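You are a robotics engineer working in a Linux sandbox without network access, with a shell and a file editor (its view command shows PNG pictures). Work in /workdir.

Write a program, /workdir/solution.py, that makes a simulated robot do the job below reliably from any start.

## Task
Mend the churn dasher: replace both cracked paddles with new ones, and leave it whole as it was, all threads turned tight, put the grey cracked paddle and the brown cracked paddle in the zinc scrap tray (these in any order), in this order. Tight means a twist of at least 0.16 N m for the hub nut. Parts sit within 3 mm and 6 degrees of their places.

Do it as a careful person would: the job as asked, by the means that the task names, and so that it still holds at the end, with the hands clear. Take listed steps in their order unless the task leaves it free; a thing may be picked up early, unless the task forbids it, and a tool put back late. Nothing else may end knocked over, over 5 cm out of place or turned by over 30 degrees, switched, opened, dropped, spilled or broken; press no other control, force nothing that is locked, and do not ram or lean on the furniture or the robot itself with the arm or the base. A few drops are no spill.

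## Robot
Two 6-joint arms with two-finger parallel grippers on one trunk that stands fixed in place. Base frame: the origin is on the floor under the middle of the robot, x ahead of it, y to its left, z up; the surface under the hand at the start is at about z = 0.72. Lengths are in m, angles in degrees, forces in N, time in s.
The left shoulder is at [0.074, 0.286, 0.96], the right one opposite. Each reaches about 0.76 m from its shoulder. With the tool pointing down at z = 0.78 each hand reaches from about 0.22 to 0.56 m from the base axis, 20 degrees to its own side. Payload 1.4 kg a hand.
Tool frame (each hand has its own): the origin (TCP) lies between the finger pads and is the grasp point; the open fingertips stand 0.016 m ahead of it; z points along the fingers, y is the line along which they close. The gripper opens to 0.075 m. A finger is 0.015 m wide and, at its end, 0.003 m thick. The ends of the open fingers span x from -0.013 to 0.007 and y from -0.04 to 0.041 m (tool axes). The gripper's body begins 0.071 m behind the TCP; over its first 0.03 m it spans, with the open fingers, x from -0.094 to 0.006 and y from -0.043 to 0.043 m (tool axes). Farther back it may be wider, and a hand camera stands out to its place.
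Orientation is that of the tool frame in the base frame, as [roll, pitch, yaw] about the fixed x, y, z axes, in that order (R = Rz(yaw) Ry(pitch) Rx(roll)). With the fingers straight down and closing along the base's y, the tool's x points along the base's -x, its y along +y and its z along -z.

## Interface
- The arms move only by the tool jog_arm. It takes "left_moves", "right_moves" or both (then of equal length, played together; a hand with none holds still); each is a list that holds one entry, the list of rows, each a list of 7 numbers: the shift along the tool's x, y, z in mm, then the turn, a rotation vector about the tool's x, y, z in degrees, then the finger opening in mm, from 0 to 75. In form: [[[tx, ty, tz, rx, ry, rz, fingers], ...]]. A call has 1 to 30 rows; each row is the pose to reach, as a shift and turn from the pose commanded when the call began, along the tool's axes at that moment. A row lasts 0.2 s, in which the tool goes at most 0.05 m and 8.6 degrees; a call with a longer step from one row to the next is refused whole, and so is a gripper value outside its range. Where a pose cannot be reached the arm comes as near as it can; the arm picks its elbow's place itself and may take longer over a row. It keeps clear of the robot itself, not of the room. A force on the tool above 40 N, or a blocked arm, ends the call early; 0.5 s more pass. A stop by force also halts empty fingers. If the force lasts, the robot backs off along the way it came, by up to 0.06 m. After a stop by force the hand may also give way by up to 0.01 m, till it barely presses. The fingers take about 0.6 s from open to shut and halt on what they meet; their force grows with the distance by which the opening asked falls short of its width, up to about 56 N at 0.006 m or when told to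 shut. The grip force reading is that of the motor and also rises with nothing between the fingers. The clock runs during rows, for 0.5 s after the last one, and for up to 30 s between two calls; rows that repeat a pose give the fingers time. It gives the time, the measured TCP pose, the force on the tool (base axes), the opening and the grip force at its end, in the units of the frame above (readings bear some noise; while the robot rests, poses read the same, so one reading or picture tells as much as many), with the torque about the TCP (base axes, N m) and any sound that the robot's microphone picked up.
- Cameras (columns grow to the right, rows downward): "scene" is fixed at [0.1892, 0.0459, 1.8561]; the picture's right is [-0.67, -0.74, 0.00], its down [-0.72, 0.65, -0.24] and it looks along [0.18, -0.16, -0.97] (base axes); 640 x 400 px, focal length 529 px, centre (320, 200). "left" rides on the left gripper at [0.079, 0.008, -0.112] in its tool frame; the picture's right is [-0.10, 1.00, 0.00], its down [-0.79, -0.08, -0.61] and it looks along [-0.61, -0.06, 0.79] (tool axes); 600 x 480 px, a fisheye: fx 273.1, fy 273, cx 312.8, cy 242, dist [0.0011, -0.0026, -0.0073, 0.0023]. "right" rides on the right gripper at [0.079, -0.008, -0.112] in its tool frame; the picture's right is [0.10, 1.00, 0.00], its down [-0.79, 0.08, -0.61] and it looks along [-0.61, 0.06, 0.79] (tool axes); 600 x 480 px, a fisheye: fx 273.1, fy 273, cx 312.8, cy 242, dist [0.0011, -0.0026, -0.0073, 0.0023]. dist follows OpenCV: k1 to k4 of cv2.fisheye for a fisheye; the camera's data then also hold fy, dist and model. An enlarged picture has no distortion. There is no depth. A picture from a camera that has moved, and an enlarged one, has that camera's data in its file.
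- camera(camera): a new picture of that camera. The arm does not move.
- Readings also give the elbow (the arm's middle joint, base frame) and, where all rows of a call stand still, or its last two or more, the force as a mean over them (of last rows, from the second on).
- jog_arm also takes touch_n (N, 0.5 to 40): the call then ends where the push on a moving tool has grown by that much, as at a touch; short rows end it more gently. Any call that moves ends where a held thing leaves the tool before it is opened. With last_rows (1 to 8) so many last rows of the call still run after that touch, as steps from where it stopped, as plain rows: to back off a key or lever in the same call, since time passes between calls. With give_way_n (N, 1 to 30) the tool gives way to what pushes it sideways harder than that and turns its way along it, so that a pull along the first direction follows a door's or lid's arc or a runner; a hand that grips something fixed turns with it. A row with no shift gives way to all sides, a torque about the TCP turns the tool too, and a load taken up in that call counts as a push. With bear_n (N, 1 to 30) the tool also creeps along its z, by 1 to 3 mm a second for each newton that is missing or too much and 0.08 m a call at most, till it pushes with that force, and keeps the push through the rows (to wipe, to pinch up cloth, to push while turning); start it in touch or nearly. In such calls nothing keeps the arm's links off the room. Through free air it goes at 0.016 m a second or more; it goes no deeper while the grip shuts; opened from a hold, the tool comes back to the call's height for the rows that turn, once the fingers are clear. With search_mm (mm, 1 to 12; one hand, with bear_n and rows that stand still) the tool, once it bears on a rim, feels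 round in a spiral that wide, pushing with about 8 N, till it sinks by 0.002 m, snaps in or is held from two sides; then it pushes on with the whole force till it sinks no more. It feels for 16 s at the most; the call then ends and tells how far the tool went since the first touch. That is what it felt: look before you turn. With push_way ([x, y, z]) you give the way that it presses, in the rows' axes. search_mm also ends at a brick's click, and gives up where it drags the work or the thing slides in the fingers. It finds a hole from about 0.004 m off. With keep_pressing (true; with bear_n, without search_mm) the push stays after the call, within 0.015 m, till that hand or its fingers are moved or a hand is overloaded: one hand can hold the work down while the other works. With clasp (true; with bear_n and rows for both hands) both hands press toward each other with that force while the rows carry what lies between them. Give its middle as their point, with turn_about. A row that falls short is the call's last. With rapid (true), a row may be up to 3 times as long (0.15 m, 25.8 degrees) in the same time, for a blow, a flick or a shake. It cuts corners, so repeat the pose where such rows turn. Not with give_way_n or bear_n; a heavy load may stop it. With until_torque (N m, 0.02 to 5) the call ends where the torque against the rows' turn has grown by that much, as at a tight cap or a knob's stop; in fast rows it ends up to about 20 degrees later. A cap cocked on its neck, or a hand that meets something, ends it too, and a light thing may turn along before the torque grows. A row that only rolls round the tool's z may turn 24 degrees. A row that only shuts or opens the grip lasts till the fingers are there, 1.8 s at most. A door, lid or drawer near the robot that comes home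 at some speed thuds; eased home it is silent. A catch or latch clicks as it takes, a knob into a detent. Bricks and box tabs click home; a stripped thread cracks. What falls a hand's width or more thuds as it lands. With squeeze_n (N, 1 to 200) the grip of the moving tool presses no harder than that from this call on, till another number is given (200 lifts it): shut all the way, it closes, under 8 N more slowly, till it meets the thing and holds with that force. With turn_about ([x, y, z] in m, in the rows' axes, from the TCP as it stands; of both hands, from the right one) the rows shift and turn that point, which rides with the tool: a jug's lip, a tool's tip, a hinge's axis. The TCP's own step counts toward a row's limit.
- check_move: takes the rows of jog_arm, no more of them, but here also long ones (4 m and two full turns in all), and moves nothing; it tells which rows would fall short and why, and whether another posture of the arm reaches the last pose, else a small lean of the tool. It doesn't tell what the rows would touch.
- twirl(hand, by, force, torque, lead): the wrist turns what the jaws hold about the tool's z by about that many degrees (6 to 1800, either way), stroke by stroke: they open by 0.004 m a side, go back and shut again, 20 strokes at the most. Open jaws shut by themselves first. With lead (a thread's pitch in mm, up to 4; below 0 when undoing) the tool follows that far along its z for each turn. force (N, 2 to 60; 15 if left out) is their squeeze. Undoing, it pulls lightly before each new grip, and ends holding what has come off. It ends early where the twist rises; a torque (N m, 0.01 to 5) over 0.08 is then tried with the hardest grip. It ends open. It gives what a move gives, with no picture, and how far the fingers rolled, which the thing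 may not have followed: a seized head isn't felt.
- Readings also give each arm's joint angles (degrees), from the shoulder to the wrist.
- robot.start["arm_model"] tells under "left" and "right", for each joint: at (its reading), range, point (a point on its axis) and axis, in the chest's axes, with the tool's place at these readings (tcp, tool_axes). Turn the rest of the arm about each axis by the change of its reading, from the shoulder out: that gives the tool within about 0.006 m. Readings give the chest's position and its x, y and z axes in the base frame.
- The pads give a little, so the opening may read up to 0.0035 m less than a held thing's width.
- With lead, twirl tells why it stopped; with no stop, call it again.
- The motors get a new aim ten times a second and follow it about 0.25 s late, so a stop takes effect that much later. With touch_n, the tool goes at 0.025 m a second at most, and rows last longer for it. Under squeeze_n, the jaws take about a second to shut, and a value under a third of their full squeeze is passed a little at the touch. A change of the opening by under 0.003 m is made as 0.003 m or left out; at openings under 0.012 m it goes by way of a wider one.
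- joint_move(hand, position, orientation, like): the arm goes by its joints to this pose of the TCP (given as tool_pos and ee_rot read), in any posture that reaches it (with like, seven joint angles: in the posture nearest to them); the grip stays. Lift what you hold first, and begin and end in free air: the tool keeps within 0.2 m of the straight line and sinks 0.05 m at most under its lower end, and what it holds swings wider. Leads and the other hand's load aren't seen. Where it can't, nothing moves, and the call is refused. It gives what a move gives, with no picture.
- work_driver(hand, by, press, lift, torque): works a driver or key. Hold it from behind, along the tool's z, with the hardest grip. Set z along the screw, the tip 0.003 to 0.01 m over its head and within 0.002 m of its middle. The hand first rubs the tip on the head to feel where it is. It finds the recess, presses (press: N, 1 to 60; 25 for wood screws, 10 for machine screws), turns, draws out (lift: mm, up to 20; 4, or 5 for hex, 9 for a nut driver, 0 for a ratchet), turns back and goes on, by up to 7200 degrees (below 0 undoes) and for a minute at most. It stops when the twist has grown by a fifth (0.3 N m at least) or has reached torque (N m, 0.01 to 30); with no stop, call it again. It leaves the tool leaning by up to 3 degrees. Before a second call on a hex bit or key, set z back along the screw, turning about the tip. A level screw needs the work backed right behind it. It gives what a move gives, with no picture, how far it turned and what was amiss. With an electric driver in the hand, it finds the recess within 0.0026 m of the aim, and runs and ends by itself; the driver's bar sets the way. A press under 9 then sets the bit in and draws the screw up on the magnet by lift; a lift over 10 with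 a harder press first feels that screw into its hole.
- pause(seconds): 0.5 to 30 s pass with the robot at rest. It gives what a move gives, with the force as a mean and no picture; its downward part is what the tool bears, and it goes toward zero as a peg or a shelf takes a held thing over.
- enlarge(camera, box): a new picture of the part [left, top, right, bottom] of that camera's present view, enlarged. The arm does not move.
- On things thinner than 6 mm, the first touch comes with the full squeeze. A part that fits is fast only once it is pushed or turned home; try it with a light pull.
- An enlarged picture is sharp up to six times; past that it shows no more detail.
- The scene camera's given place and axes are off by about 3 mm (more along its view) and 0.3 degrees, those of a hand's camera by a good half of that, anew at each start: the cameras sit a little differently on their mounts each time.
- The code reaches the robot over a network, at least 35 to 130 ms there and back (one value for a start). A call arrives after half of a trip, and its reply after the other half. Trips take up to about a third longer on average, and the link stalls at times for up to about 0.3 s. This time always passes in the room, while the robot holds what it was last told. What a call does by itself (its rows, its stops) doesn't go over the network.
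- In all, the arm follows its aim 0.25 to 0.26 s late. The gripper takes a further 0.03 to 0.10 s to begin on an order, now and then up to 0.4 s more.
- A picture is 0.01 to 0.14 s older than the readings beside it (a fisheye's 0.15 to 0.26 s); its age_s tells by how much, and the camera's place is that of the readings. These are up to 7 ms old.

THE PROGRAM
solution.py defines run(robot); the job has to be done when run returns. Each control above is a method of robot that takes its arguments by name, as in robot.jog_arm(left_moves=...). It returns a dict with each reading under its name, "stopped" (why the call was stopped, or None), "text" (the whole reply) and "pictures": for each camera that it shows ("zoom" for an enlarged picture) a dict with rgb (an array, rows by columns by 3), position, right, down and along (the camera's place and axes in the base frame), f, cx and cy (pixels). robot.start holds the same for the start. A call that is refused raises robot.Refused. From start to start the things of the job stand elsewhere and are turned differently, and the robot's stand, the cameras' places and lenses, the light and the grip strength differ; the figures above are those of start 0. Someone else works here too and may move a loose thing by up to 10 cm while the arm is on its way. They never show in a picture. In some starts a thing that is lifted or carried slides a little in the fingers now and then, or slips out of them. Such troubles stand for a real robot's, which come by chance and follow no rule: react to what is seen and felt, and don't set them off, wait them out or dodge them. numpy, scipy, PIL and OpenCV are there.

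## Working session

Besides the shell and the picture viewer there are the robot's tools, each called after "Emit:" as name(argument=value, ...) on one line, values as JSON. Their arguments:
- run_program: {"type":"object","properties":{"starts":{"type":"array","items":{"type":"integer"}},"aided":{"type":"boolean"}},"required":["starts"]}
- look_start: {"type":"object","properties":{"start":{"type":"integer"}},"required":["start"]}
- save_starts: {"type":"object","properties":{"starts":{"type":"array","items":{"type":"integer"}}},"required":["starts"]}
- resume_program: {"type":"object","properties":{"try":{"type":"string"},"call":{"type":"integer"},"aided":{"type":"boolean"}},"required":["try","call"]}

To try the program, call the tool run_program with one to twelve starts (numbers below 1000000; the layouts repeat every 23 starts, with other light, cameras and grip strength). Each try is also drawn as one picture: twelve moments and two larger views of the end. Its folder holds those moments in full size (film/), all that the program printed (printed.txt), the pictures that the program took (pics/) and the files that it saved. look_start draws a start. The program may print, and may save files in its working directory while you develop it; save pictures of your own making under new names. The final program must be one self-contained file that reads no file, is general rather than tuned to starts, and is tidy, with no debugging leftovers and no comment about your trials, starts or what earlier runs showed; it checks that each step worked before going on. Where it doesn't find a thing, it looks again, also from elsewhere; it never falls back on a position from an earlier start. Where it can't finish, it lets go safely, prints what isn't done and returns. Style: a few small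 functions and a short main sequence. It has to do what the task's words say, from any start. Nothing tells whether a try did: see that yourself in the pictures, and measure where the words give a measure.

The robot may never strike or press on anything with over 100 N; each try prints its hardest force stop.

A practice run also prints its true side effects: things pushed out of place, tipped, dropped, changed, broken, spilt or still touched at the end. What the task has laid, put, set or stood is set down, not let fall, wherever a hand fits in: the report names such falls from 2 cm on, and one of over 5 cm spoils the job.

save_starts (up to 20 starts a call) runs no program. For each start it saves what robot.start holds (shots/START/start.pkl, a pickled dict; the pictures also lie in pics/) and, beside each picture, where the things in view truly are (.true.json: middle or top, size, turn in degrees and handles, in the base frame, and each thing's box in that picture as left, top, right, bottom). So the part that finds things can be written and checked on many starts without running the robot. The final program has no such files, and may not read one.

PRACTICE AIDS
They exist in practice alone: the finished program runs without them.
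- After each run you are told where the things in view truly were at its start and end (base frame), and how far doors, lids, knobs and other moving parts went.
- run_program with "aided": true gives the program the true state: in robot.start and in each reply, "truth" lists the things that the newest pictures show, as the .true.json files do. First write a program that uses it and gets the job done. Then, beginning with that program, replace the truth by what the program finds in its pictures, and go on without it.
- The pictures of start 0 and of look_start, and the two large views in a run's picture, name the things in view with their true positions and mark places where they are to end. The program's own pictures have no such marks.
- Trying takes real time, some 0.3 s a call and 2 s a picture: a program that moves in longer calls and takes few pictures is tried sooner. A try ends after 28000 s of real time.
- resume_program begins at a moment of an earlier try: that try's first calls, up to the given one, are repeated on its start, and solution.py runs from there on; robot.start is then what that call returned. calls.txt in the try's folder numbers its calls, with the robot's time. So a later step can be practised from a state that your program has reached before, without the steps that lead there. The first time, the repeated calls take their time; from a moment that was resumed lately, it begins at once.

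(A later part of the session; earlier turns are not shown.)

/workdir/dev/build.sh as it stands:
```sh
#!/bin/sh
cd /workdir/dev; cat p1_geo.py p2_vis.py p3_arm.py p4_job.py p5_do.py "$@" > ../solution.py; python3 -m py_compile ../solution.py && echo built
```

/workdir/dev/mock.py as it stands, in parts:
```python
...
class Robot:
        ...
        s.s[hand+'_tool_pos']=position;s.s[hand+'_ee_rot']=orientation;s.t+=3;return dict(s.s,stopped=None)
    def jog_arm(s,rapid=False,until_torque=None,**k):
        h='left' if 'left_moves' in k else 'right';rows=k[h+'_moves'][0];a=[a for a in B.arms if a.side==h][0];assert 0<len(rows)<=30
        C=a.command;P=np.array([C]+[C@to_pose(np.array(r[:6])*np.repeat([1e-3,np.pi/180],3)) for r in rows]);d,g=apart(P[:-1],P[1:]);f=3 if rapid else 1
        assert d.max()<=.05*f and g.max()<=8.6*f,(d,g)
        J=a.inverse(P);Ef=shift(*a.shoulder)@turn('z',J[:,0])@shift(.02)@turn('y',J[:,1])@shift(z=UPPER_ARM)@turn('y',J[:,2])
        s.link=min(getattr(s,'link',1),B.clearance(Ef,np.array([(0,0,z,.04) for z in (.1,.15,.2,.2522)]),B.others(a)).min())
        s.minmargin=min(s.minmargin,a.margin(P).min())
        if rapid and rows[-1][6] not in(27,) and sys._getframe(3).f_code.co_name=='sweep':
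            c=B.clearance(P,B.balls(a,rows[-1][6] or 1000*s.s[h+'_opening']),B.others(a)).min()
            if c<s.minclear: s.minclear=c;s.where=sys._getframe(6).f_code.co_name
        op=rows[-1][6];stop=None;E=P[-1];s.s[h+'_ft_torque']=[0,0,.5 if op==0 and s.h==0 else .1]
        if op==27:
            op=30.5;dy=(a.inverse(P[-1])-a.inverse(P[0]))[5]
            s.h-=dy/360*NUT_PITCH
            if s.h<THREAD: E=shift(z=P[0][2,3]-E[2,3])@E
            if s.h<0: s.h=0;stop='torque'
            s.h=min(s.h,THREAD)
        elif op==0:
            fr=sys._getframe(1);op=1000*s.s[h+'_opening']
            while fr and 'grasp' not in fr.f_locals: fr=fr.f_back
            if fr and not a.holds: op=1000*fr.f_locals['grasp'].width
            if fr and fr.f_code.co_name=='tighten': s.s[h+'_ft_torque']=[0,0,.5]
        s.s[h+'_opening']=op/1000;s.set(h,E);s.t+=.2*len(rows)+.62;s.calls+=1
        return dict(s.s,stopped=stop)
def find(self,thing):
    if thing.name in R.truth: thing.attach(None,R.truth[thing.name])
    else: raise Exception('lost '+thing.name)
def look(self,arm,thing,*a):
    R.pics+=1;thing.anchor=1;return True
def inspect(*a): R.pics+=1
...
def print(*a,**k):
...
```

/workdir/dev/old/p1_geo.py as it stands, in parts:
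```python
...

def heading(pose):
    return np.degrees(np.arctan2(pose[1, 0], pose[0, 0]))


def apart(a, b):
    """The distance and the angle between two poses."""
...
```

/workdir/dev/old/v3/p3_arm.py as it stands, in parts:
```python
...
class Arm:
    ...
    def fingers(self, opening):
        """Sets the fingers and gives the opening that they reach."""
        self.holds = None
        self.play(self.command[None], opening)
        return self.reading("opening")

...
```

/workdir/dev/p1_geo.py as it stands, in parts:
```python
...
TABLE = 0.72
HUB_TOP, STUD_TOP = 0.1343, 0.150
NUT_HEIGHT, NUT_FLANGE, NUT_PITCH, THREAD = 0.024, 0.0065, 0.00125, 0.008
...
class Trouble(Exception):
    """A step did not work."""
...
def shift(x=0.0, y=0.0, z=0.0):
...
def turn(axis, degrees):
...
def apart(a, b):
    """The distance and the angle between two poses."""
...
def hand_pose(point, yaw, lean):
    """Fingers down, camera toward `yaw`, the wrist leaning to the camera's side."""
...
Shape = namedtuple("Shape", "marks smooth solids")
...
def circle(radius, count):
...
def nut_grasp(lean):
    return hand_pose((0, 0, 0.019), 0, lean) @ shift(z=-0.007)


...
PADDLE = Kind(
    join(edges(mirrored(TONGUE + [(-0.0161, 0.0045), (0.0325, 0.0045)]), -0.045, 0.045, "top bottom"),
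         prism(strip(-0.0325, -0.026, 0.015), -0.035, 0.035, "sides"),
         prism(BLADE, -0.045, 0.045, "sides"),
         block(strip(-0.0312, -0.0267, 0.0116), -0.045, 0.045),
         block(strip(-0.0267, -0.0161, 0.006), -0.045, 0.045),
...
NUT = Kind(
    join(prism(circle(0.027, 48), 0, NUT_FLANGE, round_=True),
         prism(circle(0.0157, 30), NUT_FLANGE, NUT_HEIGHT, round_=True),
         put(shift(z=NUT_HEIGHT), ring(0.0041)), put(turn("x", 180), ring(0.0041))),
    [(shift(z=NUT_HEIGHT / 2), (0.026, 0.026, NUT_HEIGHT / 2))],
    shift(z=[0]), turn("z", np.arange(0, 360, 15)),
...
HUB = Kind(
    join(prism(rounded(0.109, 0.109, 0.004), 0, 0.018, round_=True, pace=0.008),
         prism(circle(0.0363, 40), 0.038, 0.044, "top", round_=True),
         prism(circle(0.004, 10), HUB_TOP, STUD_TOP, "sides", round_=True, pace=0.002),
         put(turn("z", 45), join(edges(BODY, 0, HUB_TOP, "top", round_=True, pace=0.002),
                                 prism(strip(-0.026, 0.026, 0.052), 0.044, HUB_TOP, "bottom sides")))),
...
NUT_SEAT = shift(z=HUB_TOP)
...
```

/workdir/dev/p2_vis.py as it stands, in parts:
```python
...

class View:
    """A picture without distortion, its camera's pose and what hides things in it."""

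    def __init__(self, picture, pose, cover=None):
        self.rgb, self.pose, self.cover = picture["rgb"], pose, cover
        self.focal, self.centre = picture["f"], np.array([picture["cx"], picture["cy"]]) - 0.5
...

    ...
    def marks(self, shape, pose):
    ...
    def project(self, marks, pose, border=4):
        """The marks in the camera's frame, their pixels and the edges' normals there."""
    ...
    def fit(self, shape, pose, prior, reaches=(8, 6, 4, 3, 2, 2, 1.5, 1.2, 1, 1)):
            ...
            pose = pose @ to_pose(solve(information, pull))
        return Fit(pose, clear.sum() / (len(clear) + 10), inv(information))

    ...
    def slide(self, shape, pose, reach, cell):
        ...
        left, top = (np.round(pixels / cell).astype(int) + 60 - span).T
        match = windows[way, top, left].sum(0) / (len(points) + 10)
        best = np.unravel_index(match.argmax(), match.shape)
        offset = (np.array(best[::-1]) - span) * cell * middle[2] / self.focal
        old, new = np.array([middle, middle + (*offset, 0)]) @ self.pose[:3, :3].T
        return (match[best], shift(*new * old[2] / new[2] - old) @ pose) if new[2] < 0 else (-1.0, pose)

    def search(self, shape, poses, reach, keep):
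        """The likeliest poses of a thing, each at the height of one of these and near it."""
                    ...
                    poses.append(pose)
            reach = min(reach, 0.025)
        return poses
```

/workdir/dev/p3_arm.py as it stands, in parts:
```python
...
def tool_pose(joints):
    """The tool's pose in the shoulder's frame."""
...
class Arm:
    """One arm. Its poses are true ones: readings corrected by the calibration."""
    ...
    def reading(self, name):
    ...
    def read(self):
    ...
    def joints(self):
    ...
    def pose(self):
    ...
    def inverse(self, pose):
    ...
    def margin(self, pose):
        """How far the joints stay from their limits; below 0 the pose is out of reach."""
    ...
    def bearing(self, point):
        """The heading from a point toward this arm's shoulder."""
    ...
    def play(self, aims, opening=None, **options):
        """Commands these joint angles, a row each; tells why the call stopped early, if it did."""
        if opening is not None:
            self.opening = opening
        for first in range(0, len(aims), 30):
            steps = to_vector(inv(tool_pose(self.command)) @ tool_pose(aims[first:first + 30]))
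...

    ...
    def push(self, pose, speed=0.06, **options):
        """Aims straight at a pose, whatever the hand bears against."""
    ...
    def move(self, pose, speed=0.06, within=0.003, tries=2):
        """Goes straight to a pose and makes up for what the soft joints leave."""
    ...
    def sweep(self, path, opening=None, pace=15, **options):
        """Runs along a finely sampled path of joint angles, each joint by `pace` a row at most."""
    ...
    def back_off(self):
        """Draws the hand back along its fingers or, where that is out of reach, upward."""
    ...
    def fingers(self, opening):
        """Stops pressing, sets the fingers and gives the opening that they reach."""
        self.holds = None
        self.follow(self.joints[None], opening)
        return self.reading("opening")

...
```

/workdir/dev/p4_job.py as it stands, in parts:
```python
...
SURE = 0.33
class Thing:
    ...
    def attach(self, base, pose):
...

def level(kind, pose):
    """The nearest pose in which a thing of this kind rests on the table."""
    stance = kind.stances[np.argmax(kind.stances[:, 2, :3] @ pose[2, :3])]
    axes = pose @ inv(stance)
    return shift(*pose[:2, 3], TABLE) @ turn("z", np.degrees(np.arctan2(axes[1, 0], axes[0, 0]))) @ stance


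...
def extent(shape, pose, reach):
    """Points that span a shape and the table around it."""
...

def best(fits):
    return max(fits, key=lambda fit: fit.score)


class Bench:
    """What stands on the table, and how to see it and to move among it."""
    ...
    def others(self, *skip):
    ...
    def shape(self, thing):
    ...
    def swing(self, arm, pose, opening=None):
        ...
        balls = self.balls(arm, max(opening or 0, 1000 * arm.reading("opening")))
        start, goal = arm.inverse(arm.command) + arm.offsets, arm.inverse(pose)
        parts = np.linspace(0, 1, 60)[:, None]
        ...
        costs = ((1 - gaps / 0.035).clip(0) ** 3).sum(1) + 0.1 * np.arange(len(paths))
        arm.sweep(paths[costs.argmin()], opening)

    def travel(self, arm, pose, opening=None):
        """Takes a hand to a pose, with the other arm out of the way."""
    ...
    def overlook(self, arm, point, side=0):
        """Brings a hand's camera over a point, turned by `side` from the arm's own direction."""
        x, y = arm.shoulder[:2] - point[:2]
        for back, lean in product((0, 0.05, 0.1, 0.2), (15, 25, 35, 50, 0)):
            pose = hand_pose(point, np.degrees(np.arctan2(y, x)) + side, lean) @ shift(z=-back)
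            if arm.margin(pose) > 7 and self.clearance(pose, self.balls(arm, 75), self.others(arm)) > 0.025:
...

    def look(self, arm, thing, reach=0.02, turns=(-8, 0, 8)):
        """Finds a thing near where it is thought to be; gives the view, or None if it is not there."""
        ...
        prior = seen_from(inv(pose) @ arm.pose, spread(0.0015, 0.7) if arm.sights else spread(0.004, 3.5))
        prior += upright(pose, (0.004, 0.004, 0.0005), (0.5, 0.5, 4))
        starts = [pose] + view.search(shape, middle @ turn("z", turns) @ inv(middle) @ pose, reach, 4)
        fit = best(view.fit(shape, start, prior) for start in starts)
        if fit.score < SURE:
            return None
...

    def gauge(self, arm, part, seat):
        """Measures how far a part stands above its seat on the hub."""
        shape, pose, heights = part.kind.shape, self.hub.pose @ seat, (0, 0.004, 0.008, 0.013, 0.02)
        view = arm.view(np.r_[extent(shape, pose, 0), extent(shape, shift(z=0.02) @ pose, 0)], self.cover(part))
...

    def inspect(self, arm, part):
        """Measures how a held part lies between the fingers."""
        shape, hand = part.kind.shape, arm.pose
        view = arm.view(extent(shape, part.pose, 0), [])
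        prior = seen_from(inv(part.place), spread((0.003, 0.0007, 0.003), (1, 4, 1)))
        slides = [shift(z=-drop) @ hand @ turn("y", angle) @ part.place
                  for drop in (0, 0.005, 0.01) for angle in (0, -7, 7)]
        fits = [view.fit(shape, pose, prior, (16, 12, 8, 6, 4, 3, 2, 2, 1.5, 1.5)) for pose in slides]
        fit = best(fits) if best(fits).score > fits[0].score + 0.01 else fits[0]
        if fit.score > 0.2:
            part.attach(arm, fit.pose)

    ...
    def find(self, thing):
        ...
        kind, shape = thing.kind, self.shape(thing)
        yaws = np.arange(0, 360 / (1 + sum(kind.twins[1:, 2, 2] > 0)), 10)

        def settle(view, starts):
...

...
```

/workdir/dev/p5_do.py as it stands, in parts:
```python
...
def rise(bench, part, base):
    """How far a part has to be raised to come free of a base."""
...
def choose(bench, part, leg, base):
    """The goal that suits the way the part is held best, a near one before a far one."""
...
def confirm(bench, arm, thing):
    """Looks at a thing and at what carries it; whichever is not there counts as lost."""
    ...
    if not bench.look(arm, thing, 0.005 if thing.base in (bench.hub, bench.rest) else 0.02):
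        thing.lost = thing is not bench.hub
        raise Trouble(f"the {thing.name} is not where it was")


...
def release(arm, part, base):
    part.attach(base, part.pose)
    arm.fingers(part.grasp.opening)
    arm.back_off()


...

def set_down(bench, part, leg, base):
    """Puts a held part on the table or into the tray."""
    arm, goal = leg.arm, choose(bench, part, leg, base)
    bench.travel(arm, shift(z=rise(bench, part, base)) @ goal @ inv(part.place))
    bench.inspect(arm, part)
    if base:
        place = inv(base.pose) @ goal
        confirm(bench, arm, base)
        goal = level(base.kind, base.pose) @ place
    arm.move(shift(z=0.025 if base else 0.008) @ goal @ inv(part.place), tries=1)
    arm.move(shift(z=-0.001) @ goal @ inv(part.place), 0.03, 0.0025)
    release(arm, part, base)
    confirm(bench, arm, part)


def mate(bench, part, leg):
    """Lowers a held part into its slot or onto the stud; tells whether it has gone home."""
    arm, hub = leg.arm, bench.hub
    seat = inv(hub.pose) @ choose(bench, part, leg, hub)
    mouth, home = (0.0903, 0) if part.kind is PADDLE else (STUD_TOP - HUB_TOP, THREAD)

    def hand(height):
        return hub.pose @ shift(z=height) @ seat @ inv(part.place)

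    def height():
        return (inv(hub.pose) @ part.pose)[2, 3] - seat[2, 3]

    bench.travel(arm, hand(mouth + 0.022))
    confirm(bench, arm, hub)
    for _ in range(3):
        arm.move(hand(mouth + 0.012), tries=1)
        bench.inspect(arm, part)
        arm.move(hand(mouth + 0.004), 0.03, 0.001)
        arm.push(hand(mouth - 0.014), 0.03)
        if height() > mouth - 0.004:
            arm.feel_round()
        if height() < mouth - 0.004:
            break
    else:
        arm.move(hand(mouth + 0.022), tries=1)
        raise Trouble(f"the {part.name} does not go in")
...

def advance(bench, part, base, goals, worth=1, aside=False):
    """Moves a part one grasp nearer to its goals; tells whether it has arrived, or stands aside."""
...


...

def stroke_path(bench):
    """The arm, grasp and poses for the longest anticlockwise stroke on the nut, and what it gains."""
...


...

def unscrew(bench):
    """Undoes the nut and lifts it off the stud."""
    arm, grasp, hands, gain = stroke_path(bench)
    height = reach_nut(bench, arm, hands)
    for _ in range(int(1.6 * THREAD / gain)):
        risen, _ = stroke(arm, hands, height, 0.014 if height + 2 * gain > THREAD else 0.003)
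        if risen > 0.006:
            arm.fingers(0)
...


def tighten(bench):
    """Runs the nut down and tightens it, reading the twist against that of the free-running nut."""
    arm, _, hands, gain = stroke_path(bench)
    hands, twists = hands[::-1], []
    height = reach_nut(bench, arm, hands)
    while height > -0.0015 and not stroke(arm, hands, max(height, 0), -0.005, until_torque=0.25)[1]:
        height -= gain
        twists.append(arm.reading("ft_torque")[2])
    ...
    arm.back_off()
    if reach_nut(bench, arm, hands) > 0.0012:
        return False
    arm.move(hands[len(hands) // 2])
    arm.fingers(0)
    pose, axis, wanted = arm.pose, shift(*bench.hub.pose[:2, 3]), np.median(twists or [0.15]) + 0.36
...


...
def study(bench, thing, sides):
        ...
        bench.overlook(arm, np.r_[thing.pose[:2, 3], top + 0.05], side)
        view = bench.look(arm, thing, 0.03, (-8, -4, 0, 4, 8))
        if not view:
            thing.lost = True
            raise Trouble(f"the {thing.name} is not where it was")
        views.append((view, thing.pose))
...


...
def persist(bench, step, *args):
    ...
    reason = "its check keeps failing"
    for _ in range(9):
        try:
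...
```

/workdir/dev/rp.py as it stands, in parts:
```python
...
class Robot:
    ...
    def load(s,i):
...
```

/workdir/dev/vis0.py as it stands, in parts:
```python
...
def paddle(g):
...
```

```bash
cd /workdir/dev; python3 - <<'EOF'
def sub(f,pairs):
    s=open(f).read()
    for a,b in pairs:
        assert s.count(a)==1,(f,a,s.count(a))
        s=s.replace(a,b)
    open(f,'w').write(s)
sub('p1_geo.py',[('hand_pose((0, 0, 0.019), 0, lean)','hand_pose((0, 0, 0.021), 0, lean)')])
sub('p2_vis.py',[
('''class View:
''','''def share(total, shape, count):
    """The mean over so many marks of a shape, lessened if they are too few to tell."""
    return total / (10 + max(count, min(len(shape.marks) / 4, 100)))


def best(fits):
    return max(fits, key=lambda fit: fit.score)


class View:
'''),
('clear.sum() / (len(clear) + 10)','share(clear.sum(), shape, len(clear))'),
('windows[way, top, left].sum(0) / (len(points) + 10)','share(windows[way, top, left].sum(0), shape, len(points))'),
('''        best = np.unravel_index(match.argmax(), match.shape)
        offset = (np.array(best[::-1]) - span) * cell * middle[2] / self.focal
''','''        peak = np.unravel_index(match.argmax(), match.shape)
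        offset = (np.array(peak[::-1]) - span) * cell * middle[2] / self.focal
'''),
('''        return (match[best], shift(*new * old[2] / new[2] - old) @ pose) if new[2] < 0 else (-1.0, pose)
''','''        return match[peak], shift(*new * (old[2] * new[2] + 1e-3) / (new[2] ** 2 + 1e-3) - old) @ pose
'''),
('''            reach = min(reach, 0.025)
        return poses
''','''            reach = min(reach, 0.025)
        return poses

    def locate(self, shape, poses, prior, reach):
        """The best fit of a thing that lies within reach of one of these poses."""
        ranges = shift(*np.outer(poses[0, :3, 3] - self.pose[:3, 3], (0, -0.04, 0.04)))
        starts = self.search(shape, (ranges[:, None] @ poses).reshape(-1, 4, 4), reach, 5)
        return best(self.fit(shape, start, prior) for start in [poses[0]] + starts)
''')])
sub('p3_arm.py',[
('''        if opening is not None:
            self.opening = opening
''','''        if opening not in (None, self.opening):
            self.opening, aims = opening, np.r_[[self.command], aims]
'''),
('''        """Stops pressing, sets the fingers and gives the opening that they reach."""
        self.holds = None
        self.follow(self.joints[None], opening)
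''','''        """Sets the fingers and gives the opening that they reach."""
        self.holds, self.opening = None, opening
        self.play(self.command[None])
''')])
sub('p4_job.py',[
('''def best(fits):
    return max(fits, key=lambda fit: fit.score)


''',''),
('start, goal = arm.inverse(arm.command) + arm.offsets, arm.inverse(pose)','start, goal = arm.joints, arm.inverse(pose)'),
('''        arm.sweep(paths[costs.argmin()], opening)
''','''        if arm.sweep(paths[costs.argmin()], opening):
            raise Trouble(f"the {arm.side} arm met something")
'''),
('''        x, y = arm.shoulder[:2] - point[:2]
''',''),
('np.degrees(np.arctan2(y, x)) + side, lean)','arm.bearing(point) + side, lean)'),
('turns=(-8, 0, 8)','turns=(0, -8, 8)'),
('(0.004, 0.004, 0.0005)','(0.004, 0.004, 0.002)'),
('''        starts = [pose] + view.search(shape, middle @ turn("z", turns) @ inv(middle) @ pose, reach, 4)
        fit = best(view.fit(shape, start, prior) for start in starts)
''','''        fit = view.locate(shape, middle @ turn("z", turns) @ inv(middle) @ pose, prior, reach)
'''),
('''        shape, hand = part.kind.shape, arm.pose
        view = arm.view(extent(shape, part.pose, 0), [])
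''','''        view = arm.view(extent(part.kind.shape, part.pose, 0.005), [])
'''),
('''        slides = [shift(z=-drop) @ hand @ turn("y", angle) @ part.place
                  for drop in (0, 0.005, 0.01) for angle in (0, -7, 7)]
        fits = [view.fit(shape, pose, prior, (16, 12, 8, 6, 4, 3, 2, 2, 1.5, 1.5)) for pose in slides]
        fit = best(fits) if best(fits).score > fits[0].score + 0.01 else fits[0]
        if fit.score > 0.2:
''','''        fit = view.locate(part.kind.shape, arm.pose @ turn("y", (0, -5, 5, -10, 10, -16, 16)) @ part.place, prior, 0.01)
        if fit.score > SURE:
'''),
('''        yaws = np.arange(0, 360 / (1 + sum(kind.twins[1:, 2, 2] > 0)), 10)
''','''        half = 180 / sum(kind.twins[:, 2, 2] > 0)
        yaws = np.arange(-half, half, 10) + (0 if thing.place is None else heading(thing.pose))
'''),
('''def level(kind, pose):''','''def heading(pose):
    return np.degrees(np.arctan2(pose[1, 0], pose[0, 0]))


def level(kind, pose):'''),
('''    axes = pose @ inv(stance)
    return shift(*pose[:2, 3], TABLE) @ turn("z", np.degrees(np.arctan2(axes[1, 0], axes[0, 0]))) @ stance
''','''    return shift(*pose[:2, 3], TABLE) @ turn("z", heading(pose @ inv(stance))) @ stance
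'''),
])
s=open('p5_do.py').read()
a=s.index('def set_down(');b=s.index('def advance(')
s=s[:a]+'''def set_down(bench, part, leg, base):
    """Puts a held part on the table or into the tray."""
    arm, goal = leg.arm, choose(bench, part, leg, base)
    bench.travel(arm, shift(z=rise(bench, part, base)) @ goal @ inv(part.place))
    bench.inspect(arm, part)
    if base:
        place = inv(base.pose) @ goal
        confirm(bench, arm, base)
        goal = level(base.kind, base.pose) @ place
    arm.move(shift(z=0.03 if base else 0.012) @ goal @ inv(part.place), tries=1)
    arm.push(shift(z=-0.007) @ goal @ inv(part.place), 0.04)
    release(arm, part, base)
    confirm(bench, arm, part)


def enter(arm, part, mouth, depth):
    """Presses a part lightly onto a mouth and feels round in widening rings till it has sunk in."""
    def sunk():
        return mouth[2, 3] - part.pose[2, 3]

    arm.move(shift(z=0.004) @ mouth @ inv(part.place), 0.03, 0.0015)
    arm.push(shift(z=-0.008) @ mouth @ inv(part.place), 0.03)
    for radius, count in (0.0012, 8), (0.0024, 14), (0.0038, 20):
        if sunk() < 0.004:
            arm.follow(arm.inverse(shift(*circle(radius, count).T, -0.007) @ mouth @ inv(part.place)))
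    if sunk() > 0.004:
        arm.push(shift(*(part.pose - mouth)[:2, 3], -depth - 0.007) @ mouth @ inv(part.place), 0.04)
    return sunk() > depth - 0.003


def mate(bench, part, leg):
    """Lowers a held part into its slot or onto the stud; tells whether it has gone home."""
    arm, hub = leg.arm, bench.hub
    seat = inv(hub.pose) @ choose(bench, part, leg, hub)
    mouth, home = (0.0903, 0) if part.kind is PADDLE else (STUD_TOP - HUB_TOP, THREAD)
    bench.travel(arm, hub.pose @ shift(z=mouth + 0.02) @ seat @ inv(part.place))
    confirm(bench, arm, hub)
    bench.inspect(arm, part)
    if not enter(arm, part, level(HUB, hub.pose, hub.pose[2, 3]) @ shift(z=mouth) @ seat, min(mouth - home, 0.013)):
        arm.push(shift(z=0.025) @ arm.pose)
        raise Trouble(f"the {part.name} does not go in")
    for extra in 0.005, 0.012, 0.02:
        height = (inv(hub.pose) @ part.pose)[2, 3] - seat[2, 3] - home
        if height > 0.002:
            arm.push(shift(z=-height - extra) @ arm.pose, touch_n=10 + 600 * extra)
    release(arm, part, hub)
    part.place = shift(z=home) @ seat
    confirm(bench, arm, hub)
    return bench.gauge(arm, part, seat) < home + 0.002


'''.replace('level(HUB, hub.pose, hub.pose[2, 3])','hub.pose')+s[b:]
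a=s.index('def stroke_path(');b=s.index('def unscrew(')
s=s[:a]+'''STROKE_PACE = (8, 8, 8, 8, 8, 22)


def stroke_path(bench):
    """The arm, grasp and poses for a long anticlockwise stroke on the nut, and what it gains."""
    seat = bench.hub.pose @ NUT_SEAT
    for lean, half, arm in product(range(12, 45, 6), range(90, 40, -5), bench.arms):
        yaws = arm.bearing(seat[:3, 3]) - heading(seat) + np.linspace(-half, half, 21)
        hands = seat @ turn("z", yaws) @ nut_grasp(lean)
        if arm.margin(shift(z=[[0], [0.02]]) @ hands).min() > 16:
            return arm, NUT.grasps[0]._replace(pose=nut_grasp(lean)), hands, half / 180 * NUT_PITCH
    raise Trouble("no hand can turn the nut")


def reach_nut(bench):
    """Brings open fingers around the nut in the middle of a stroke; gives the nut's height."""
    arm, _, hands, _ = stroke_path(bench)
    bench.travel(arm, hands[10] @ shift(z=-0.045), 60)
    confirm(bench, arm, bench.hub)
    height = bench.gauge(arm, bench.nut, NUT_SEAT)
    hand = shift(z=height) @ stroke_path(bench)[2][10]
    arm.move(hand @ shift(z=-0.02), tries=1)
    arm.move(hand, tries=1)
    return height


def stroke(arm, hands, height, lift, **options):
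    """Turns the open hand back to the first pose, grips the nut there and turns it through the others."""
    back = hands[abs(arm.inverse(hands)[:, 5] - arm.joints[5]).argmin()::-1]
    arch = 0.006 * np.sin(np.linspace(0, np.pi, len(back)))
    stopped = arm.sweep(arm.inverse(shift(z=height + arch) @ back), 60, STROKE_PACE)
    if not stopped:
        if apart(arm.pose, shift(z=height) @ hands[0])[0] > 0.004:
            arm.move(shift(z=height) @ hands[0], tries=1)
        start, heights = arm.pose[2, 3], height + lift * np.linspace(0, 2, len(hands)).clip(0, 1)
        stopped = arm.sweep(arm.inverse(shift(z=heights) @ hands), 27, STROKE_PACE, **options)
    if abs(arm.reading("opening") - 0.0305) > 0.002:
        arm.fingers(75)
        arm.back_off()
        raise Trouble("the fingers lost the nut")
    return arm.pose[2, 3] - start, stopped


'''+s[b:]
open('p5_do.py','w').write(s)
sub('p5_do.py',[
('''    arm, grasp, hands, gain = stroke_path(bench)
    height = reach_nut(bench, arm, hands)
''','''    height = reach_nut(bench)
    arm, grasp, hands, gain = stroke_path(bench)
'''),
('0.014 if height + 2 * gain > THREAD else 0.003','0.011 if height + 1.5 * gain > THREAD else gain'),
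('if risen > 0.006:','if risen > 0.0055:'),
('''    arm, _, hands, gain = stroke_path(bench)
    hands, twists = hands[::-1], []
    height = reach_nut(bench, arm, hands)
    while height > -0.0015 and not stroke(arm, hands, max(height, 0), -0.005, until_torque=0.25)[1]:
''','''    height, twists = reach_nut(bench), []
    arm, _, hands, gain = stroke_path(bench)
    while height > -0.0015 and not stroke(arm, hands[::-1], max(height, 0), -0.003, until_torque=0.25)[1]:
'''),
('''    if reach_nut(bench, arm, hands) > 0.0012:
        return False
    arm.move(hands[len(hands) // 2])
''','''    if reach_nut(bench) > 0.0012:
        return False
'''),
('''    part.attach(base, part.pose)
    arm.fingers(''','''    part.attach(base, part.pose)
    arm.push(arm.pose)
    arm.fingers('''),
('''        thing.lost = thing is not bench.hub
''','''        thing.lost = True
'''),
('(-8, -4, 0, 4, 8)','(0, -7, 7)'),
('for _ in range(9):','for _ in range(12):'),
])
s=open('mock.py').read()
s=s.replace("""    def jog_arm(s,rapid=False,until_torque=None,**k):""","""    def pause(s,seconds): s.t+=.6;return dict(s.s,stopped=None)
    def jog_arm(s,rapid=False,until_torque=None,touch_n=None,**k):""")
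s=s.replace("C=a.command;","C=a.given_shoulder@tool_pose(a.command);").replace("Ef=shift(*a.shoulder)@","Ef=a.shoulder@")
s=s.replace("rows[-1][6] not in(27,) and sys._getframe(3).f_code.co_name=='sweep'","sys._getframe(4).f_code.co_name=='swing'")
s=s.replace("E=P[-1];","E=a.given_shoulder@tool_pose(a.command*0+J[-1]-(J[-1]-J[-2]).clip(-.01,.01)*0-LEAD[0]);")
s=s.replace("def find(self,thing):","""LEAD=[np.zeros(6)];_play=Arm.play
def follow(self,joints,opening=None,**o):
    return self.play(joints,opening,**o)
Arm.follow=follow
def find(self,thing):""")
s=s.replace("R.pics+=1;thing.anchor=1;","R.pics+=1;R.t+=1;thing.anchor=1;")
open('mock.py','w').write(s)
EOF
cat > t25.py <<'EOF'
exec(open('t22.py').read().split('for st,c in')[0])
D='/workdir/runs/011_start3/ov/'
for f in sorted(glob.glob(D+'*inspect*.pkl')+glob.glob(D+'*look_*paddle.pkl')+glob.glob(D+'*look_hub_nut.pkl')):
    d=pickle.load(open(f,'rb'));v=View(dict(rgb=cv2.imread(d['pic'])[:,:,::-1],f=d['f'],cx=d['c'][0]+.5,cy=d['c'][1]+.5),d['pose'],d['cover'] and Shape(*d['cover']));sh=Shape(*d['shape'])
    S0=pickle.load(open('/workdir/shots/3/start.pkl','rb'));a=Arm(types.SimpleNamespace(start=S0),'right',dict(S0));hand=v.pose@inv(a.mount);t0=time.time()
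    if 'inspect' in f: fit=v.locate(sh,hand@turn('y',(0,-5,5,-10,10,-16,16))@inv(hand)@d['start'],d['prior'],.01)
    else:
        m=shift(*d['start'][:3,3]);fit=v.locate(sh,m@turn('z',(0,-8,8))@inv(m)@d['start'],d['prior'],.02)
    t=min([t for t in d['truth'] if 'centre' in t and 'tilt' in t and ('nut' in t['name'])==('nut' in f)],key=lambda t:norm(t['centre']-fit.pose[:3,3]),default={})
    tl=lambda P:np.degrees(np.arccos(P[2,2]))
    print(f[len(D):],'old %.2f new %.2f'%(d['score'],fit.score),'tilt old %.1f new %.1f true %s'%(tl(d['fit']),tl(fit.pose),t.get('tilt')),(fit.pose-d['fit'])[:3,3]*1e3,'%.2f s'%(time.time()-t0))
EOF
OMP_NUM_THREADS=1 python3 t25.py; OMP_NUM_THREADS=1 python3 mock.py 3 11
```

```text
044_inspect_hub_nut.pkl old 0.49 new 0.42 tilt old 1.6 new 1.8 true 1 [-0.1  0.2 -0.3] 0.34 s
046_inspect_hub_nut.pkl old 0.50 new 0.41 tilt old 1.1 new 1.0 true 1 [ 0.1  0.2 -0.1] 0.33 s
051_look_hub_nut.pkl old 0.58 new 0.58 tilt old 0.8 new 0.8 true 0 [ 0.  0. -0.] 0.38 s
054_look_grey_paddle.pkl old 0.72 new 0.72 tilt old 0.2 new 0.2 true 1 [ 0.  0. -0.] 0.45 s
059_inspect_grey_paddle.pkl old 0.57 new 0.47 tilt old 2.3 new 2.1 true 1 [ 0.2  0.1 -0.1] 0.24 s
061_inspect_grey_paddle.pkl old 0.63 new 0.61 tilt old 0.5 new 0.9 true 1 [ 1.4 -0.7 -0.7] 0.27 s
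066_look_grey_paddle.pkl old 0.68 new 0.68 tilt old 0.4 new 0.4 true 0 [ 0. -0. -0.] 0.51 s
069_look_brown_paddle.pkl old 0.62 new 0.66 tilt old 0.8 new 0.3 true 1 [-4.8 -1.2  3.6] 0.41 s
074_inspect_brown_paddle.pkl old 0.61 new 0.50 tilt old 3.8 new 6.2 true 3 [ 4.4 -4.4 -4.5] 0.33 s
076_inspect_brown_paddle.pkl old 0.68 new 0.59 tilt old 4.8 new 4.9 true 5 [ 0.1 -0.1 -0.1] 0.33 s
083_look_brown_paddle.pkl old 0.50 new 0.50 tilt old 1.3 new 1.3 true 0 [0. 0. 0.] 0.50 s
091_look_new_paddle.pkl old 0.72 new 0.72 tilt old 0.1 new 0.1 true 0 [0. 0. 0.] 0.42 s
098_inspect_new_paddle.pkl old 0.80 new 0.73 tilt old 0.8 new 0.8 true 1 [ 0. -0. -0.] 0.28 s
100_inspect_new_paddle.pkl old 0.73 new 0.63 tilt old 0.6 new 0.6 true 1 [0.1 0.1 0.1] 0.19 s
105_look_new_paddle.pkl old 0.73 new 0.73 tilt old 0.5 new 0.5 true 0 [0. 0. 0.] 0.25 s
108_look_new_paddle.pkl old 0.63 new 0.64 tilt old 0.4 new 1.0 true 0 [ 0.5 -4.8  2.2] 0.30 s
110_look_new_paddle.pkl old 0.62 new 0.62 tilt old 0.4 new 0.6 true 0 [-0.4  7.3 -4.2] 0.31 s
117_inspect_new_paddle.pkl old 0.54 new 0.51 tilt old 4.8 new 6.5 true 2 [0.1 2.1 3.4] 0.37 s
121_inspect_new_paddle.pkl old 0.68 new 0.60 tilt old 7.2 new 2.2 true 6 [-2.1 -2.4  0.7] 0.37 s
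136_look_new_paddle.pkl old 0.71 new 0.71 tilt old 0.1 new 0.1 true 0 [-0.  0.  0.] 0.42 s
142_inspect_new_paddle.pkl old 0.80 new 0.74 tilt old 1.2 new 1.2 true 1 [ 0. -0. -0.] 0.21 s
144_inspect_new_paddle.pkl old 0.73 new 0.66 tilt old 0.6 new 0.6 true 1 [-0. -0. -0.] 0.26 s
149_look_new_paddle.pkl old 0.73 new 0.73 tilt old 0.5 new 0.5 true 0 [-0. -0. -0.] 0.46 s
152_look_new_paddle.pkl old 0.60 new 0.68 tilt old 0.2 new 1.0 true 0 [ 0.5 -3.1  3.5] 0.52 s
154_look_new_paddle.pkl old 0.65 new 0.65 tilt old 0.9 new 0.9 true 0 [-0.  0. -0.] 0.33 s
159_inspect_new_paddle.pkl old 0.72 new 0.62 tilt old 1.7 new 1.6 true 2 [ 0.1 -0.1  0. ] 0.19 s
163_inspect_new_paddle.pkl old 0.66 new 0.58 tilt old 1.0 new 1.1 true 1 [-0.1 -0.1 -0. ] 0.24 s
172_look_hub_nut.pkl old 0.60 new 0.60 tilt old 1.2 new 1.2 true 0 [ 0.  0. -0.] 0.27 s
177_inspect_hub_nut.pkl old 0.25 new 0.46 tilt old 8.7 new 2.5 true 2 [-0.2 -0.5 -0.3] 0.24 s
181_inspect_hub_nut.pkl old 0.25 new 0.41 tilt old 2.7 new 8.8 true 8 [-0.3 -0.5 -0.5] 0.24 s
188_inspect_hub_nut.pkl old 0.24 new 0.41 tilt old 0.9 new 11.6 true 12 [-0.4 -0.7 -0.2] 0.20 s
195_inspect_hub_nut.pkl old 0.22 new 0.42 tilt old 2.2 new 13.6 true 13 [-0.6 -1.1 -0. ] 0.34 s
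246_look_brown_paddle.pkl old 0.32 new 0.68 tilt old 0.5 new 1.0 true 0 [ 0.6  0.2 -9.9] 0.41 s
251_look_brown_paddle.pkl old 0.10 new 0.10 tilt old 90.1 new 90.1 true 0 [-1.5  2.1  7.2] 0.24 s
3  t 430 calls 188 pics 62 cpu 4.0 clear 5(clear_away) link 78 margin 12 huR7 crR9 crR8 neL9 neR8 neL9 neR8 huR9 crR4 crR3 
11  t 462 calls 224 pics 62 cpu 4.0 clear 10(pick) link 56 margin 12 huR7 crR8 crR8 neL9 neR8 neL9 neR8 huR9 crR4 crR4 
```

```bash
cd /workdir/dev; cat > t26.py <<'EOF'
exec(open('t22.py').read().split('for st,c in')[0])
def draw(view,items,z=1.0):
    im=cv2.resize((255*(view.rgb[:,:,::-1]/255.)**.6).astype(np.uint8),None,fx=z,fy=z,interpolation=cv2.INTER_CUBIC)
    for (s,T),col in zip(items,[(0,255,0),(255,0,255),(0,255,255),(255,255,0)]*5):
        for a in view.project(view.marks(s,T),T)[1]: cv2.circle(im,tuple(np.round(((a+.5)*z-.5)*8).astype(int)),9,col,-1,cv2.LINE_AA,3)
    return im
D='/workdir/runs/011_start3/ov/';ims=[]
for n in sys.argv[1:]:
    f=glob.glob(D+n+'*.pkl')[0]
    d=pickle.load(open(f,'rb'));v=View(dict(rgb=cv2.imread(d['pic'])[:,:,::-1],f=d['f'],cx=d['c'][0]+.5,cy=d['c'][1]+.5),d['pose'],d['cover'] and Shape(*d['cover']));sh=Shape(*d['shape'])
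    S0=pickle.load(open('/workdir/shots/3/start.pkl','rb'));a=Arm(types.SimpleNamespace(start=S0),'right',dict(S0));hand=v.pose@inv(a.mount);t0=time.time()
    if 'inspect' in f: fit=v.locate(sh,hand@turn('y',(0,-5,5,-10,10,-16,16))@inv(hand)@d['start'],d['prior'],.01)
    else:
        m=shift(*d['start'][:3,3]);fit=v.locate(sh,m@turn('z',(0,-8,8))@inv(m)@d['start'],d['prior'],.02)
    old=v.fit(sh,d['fit'],d['prior'],(1.5,1.2,1,1));print(n,old.score,fit.score,v.size,v.focal)
    im=draw(v,[(sh,old.pose),(sh,fit.pose)]);k=640/max(im.shape);im=cv2.resize(im,None,fx=k,fy=k,interpolation=cv2.INTER_AREA);o=np.zeros((640,640,3),np.uint8);o[:im.shape[0],:im.shape[1]]=im;ims.append(o)
cv2.imwrite('/workdir/v/a.png',np.vstack([np.hstack(ims[i:i+3]) for i in range(0,len(ims),3)]))
EOF
OMP_NUM_THREADS=1 python3 t26.py 069 074 108 110 117 121
```

```text
069 0.5506943522576287 0.6626933263814718 [600 600] 712.3
074 0.5250246233148856 0.499109208378719 [600 600] 614.7
108 0.6619864646332532 0.6383510780884628 [600 600] 630.9
110 0.6159881192580854 0.6152025491724915 [600 600] 591.3
117 0.4151186974837405 0.5137616035666801 [600 600] 608.9
121 0.5834465650204418 0.6044996865117503 [600 600] 628.4
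```

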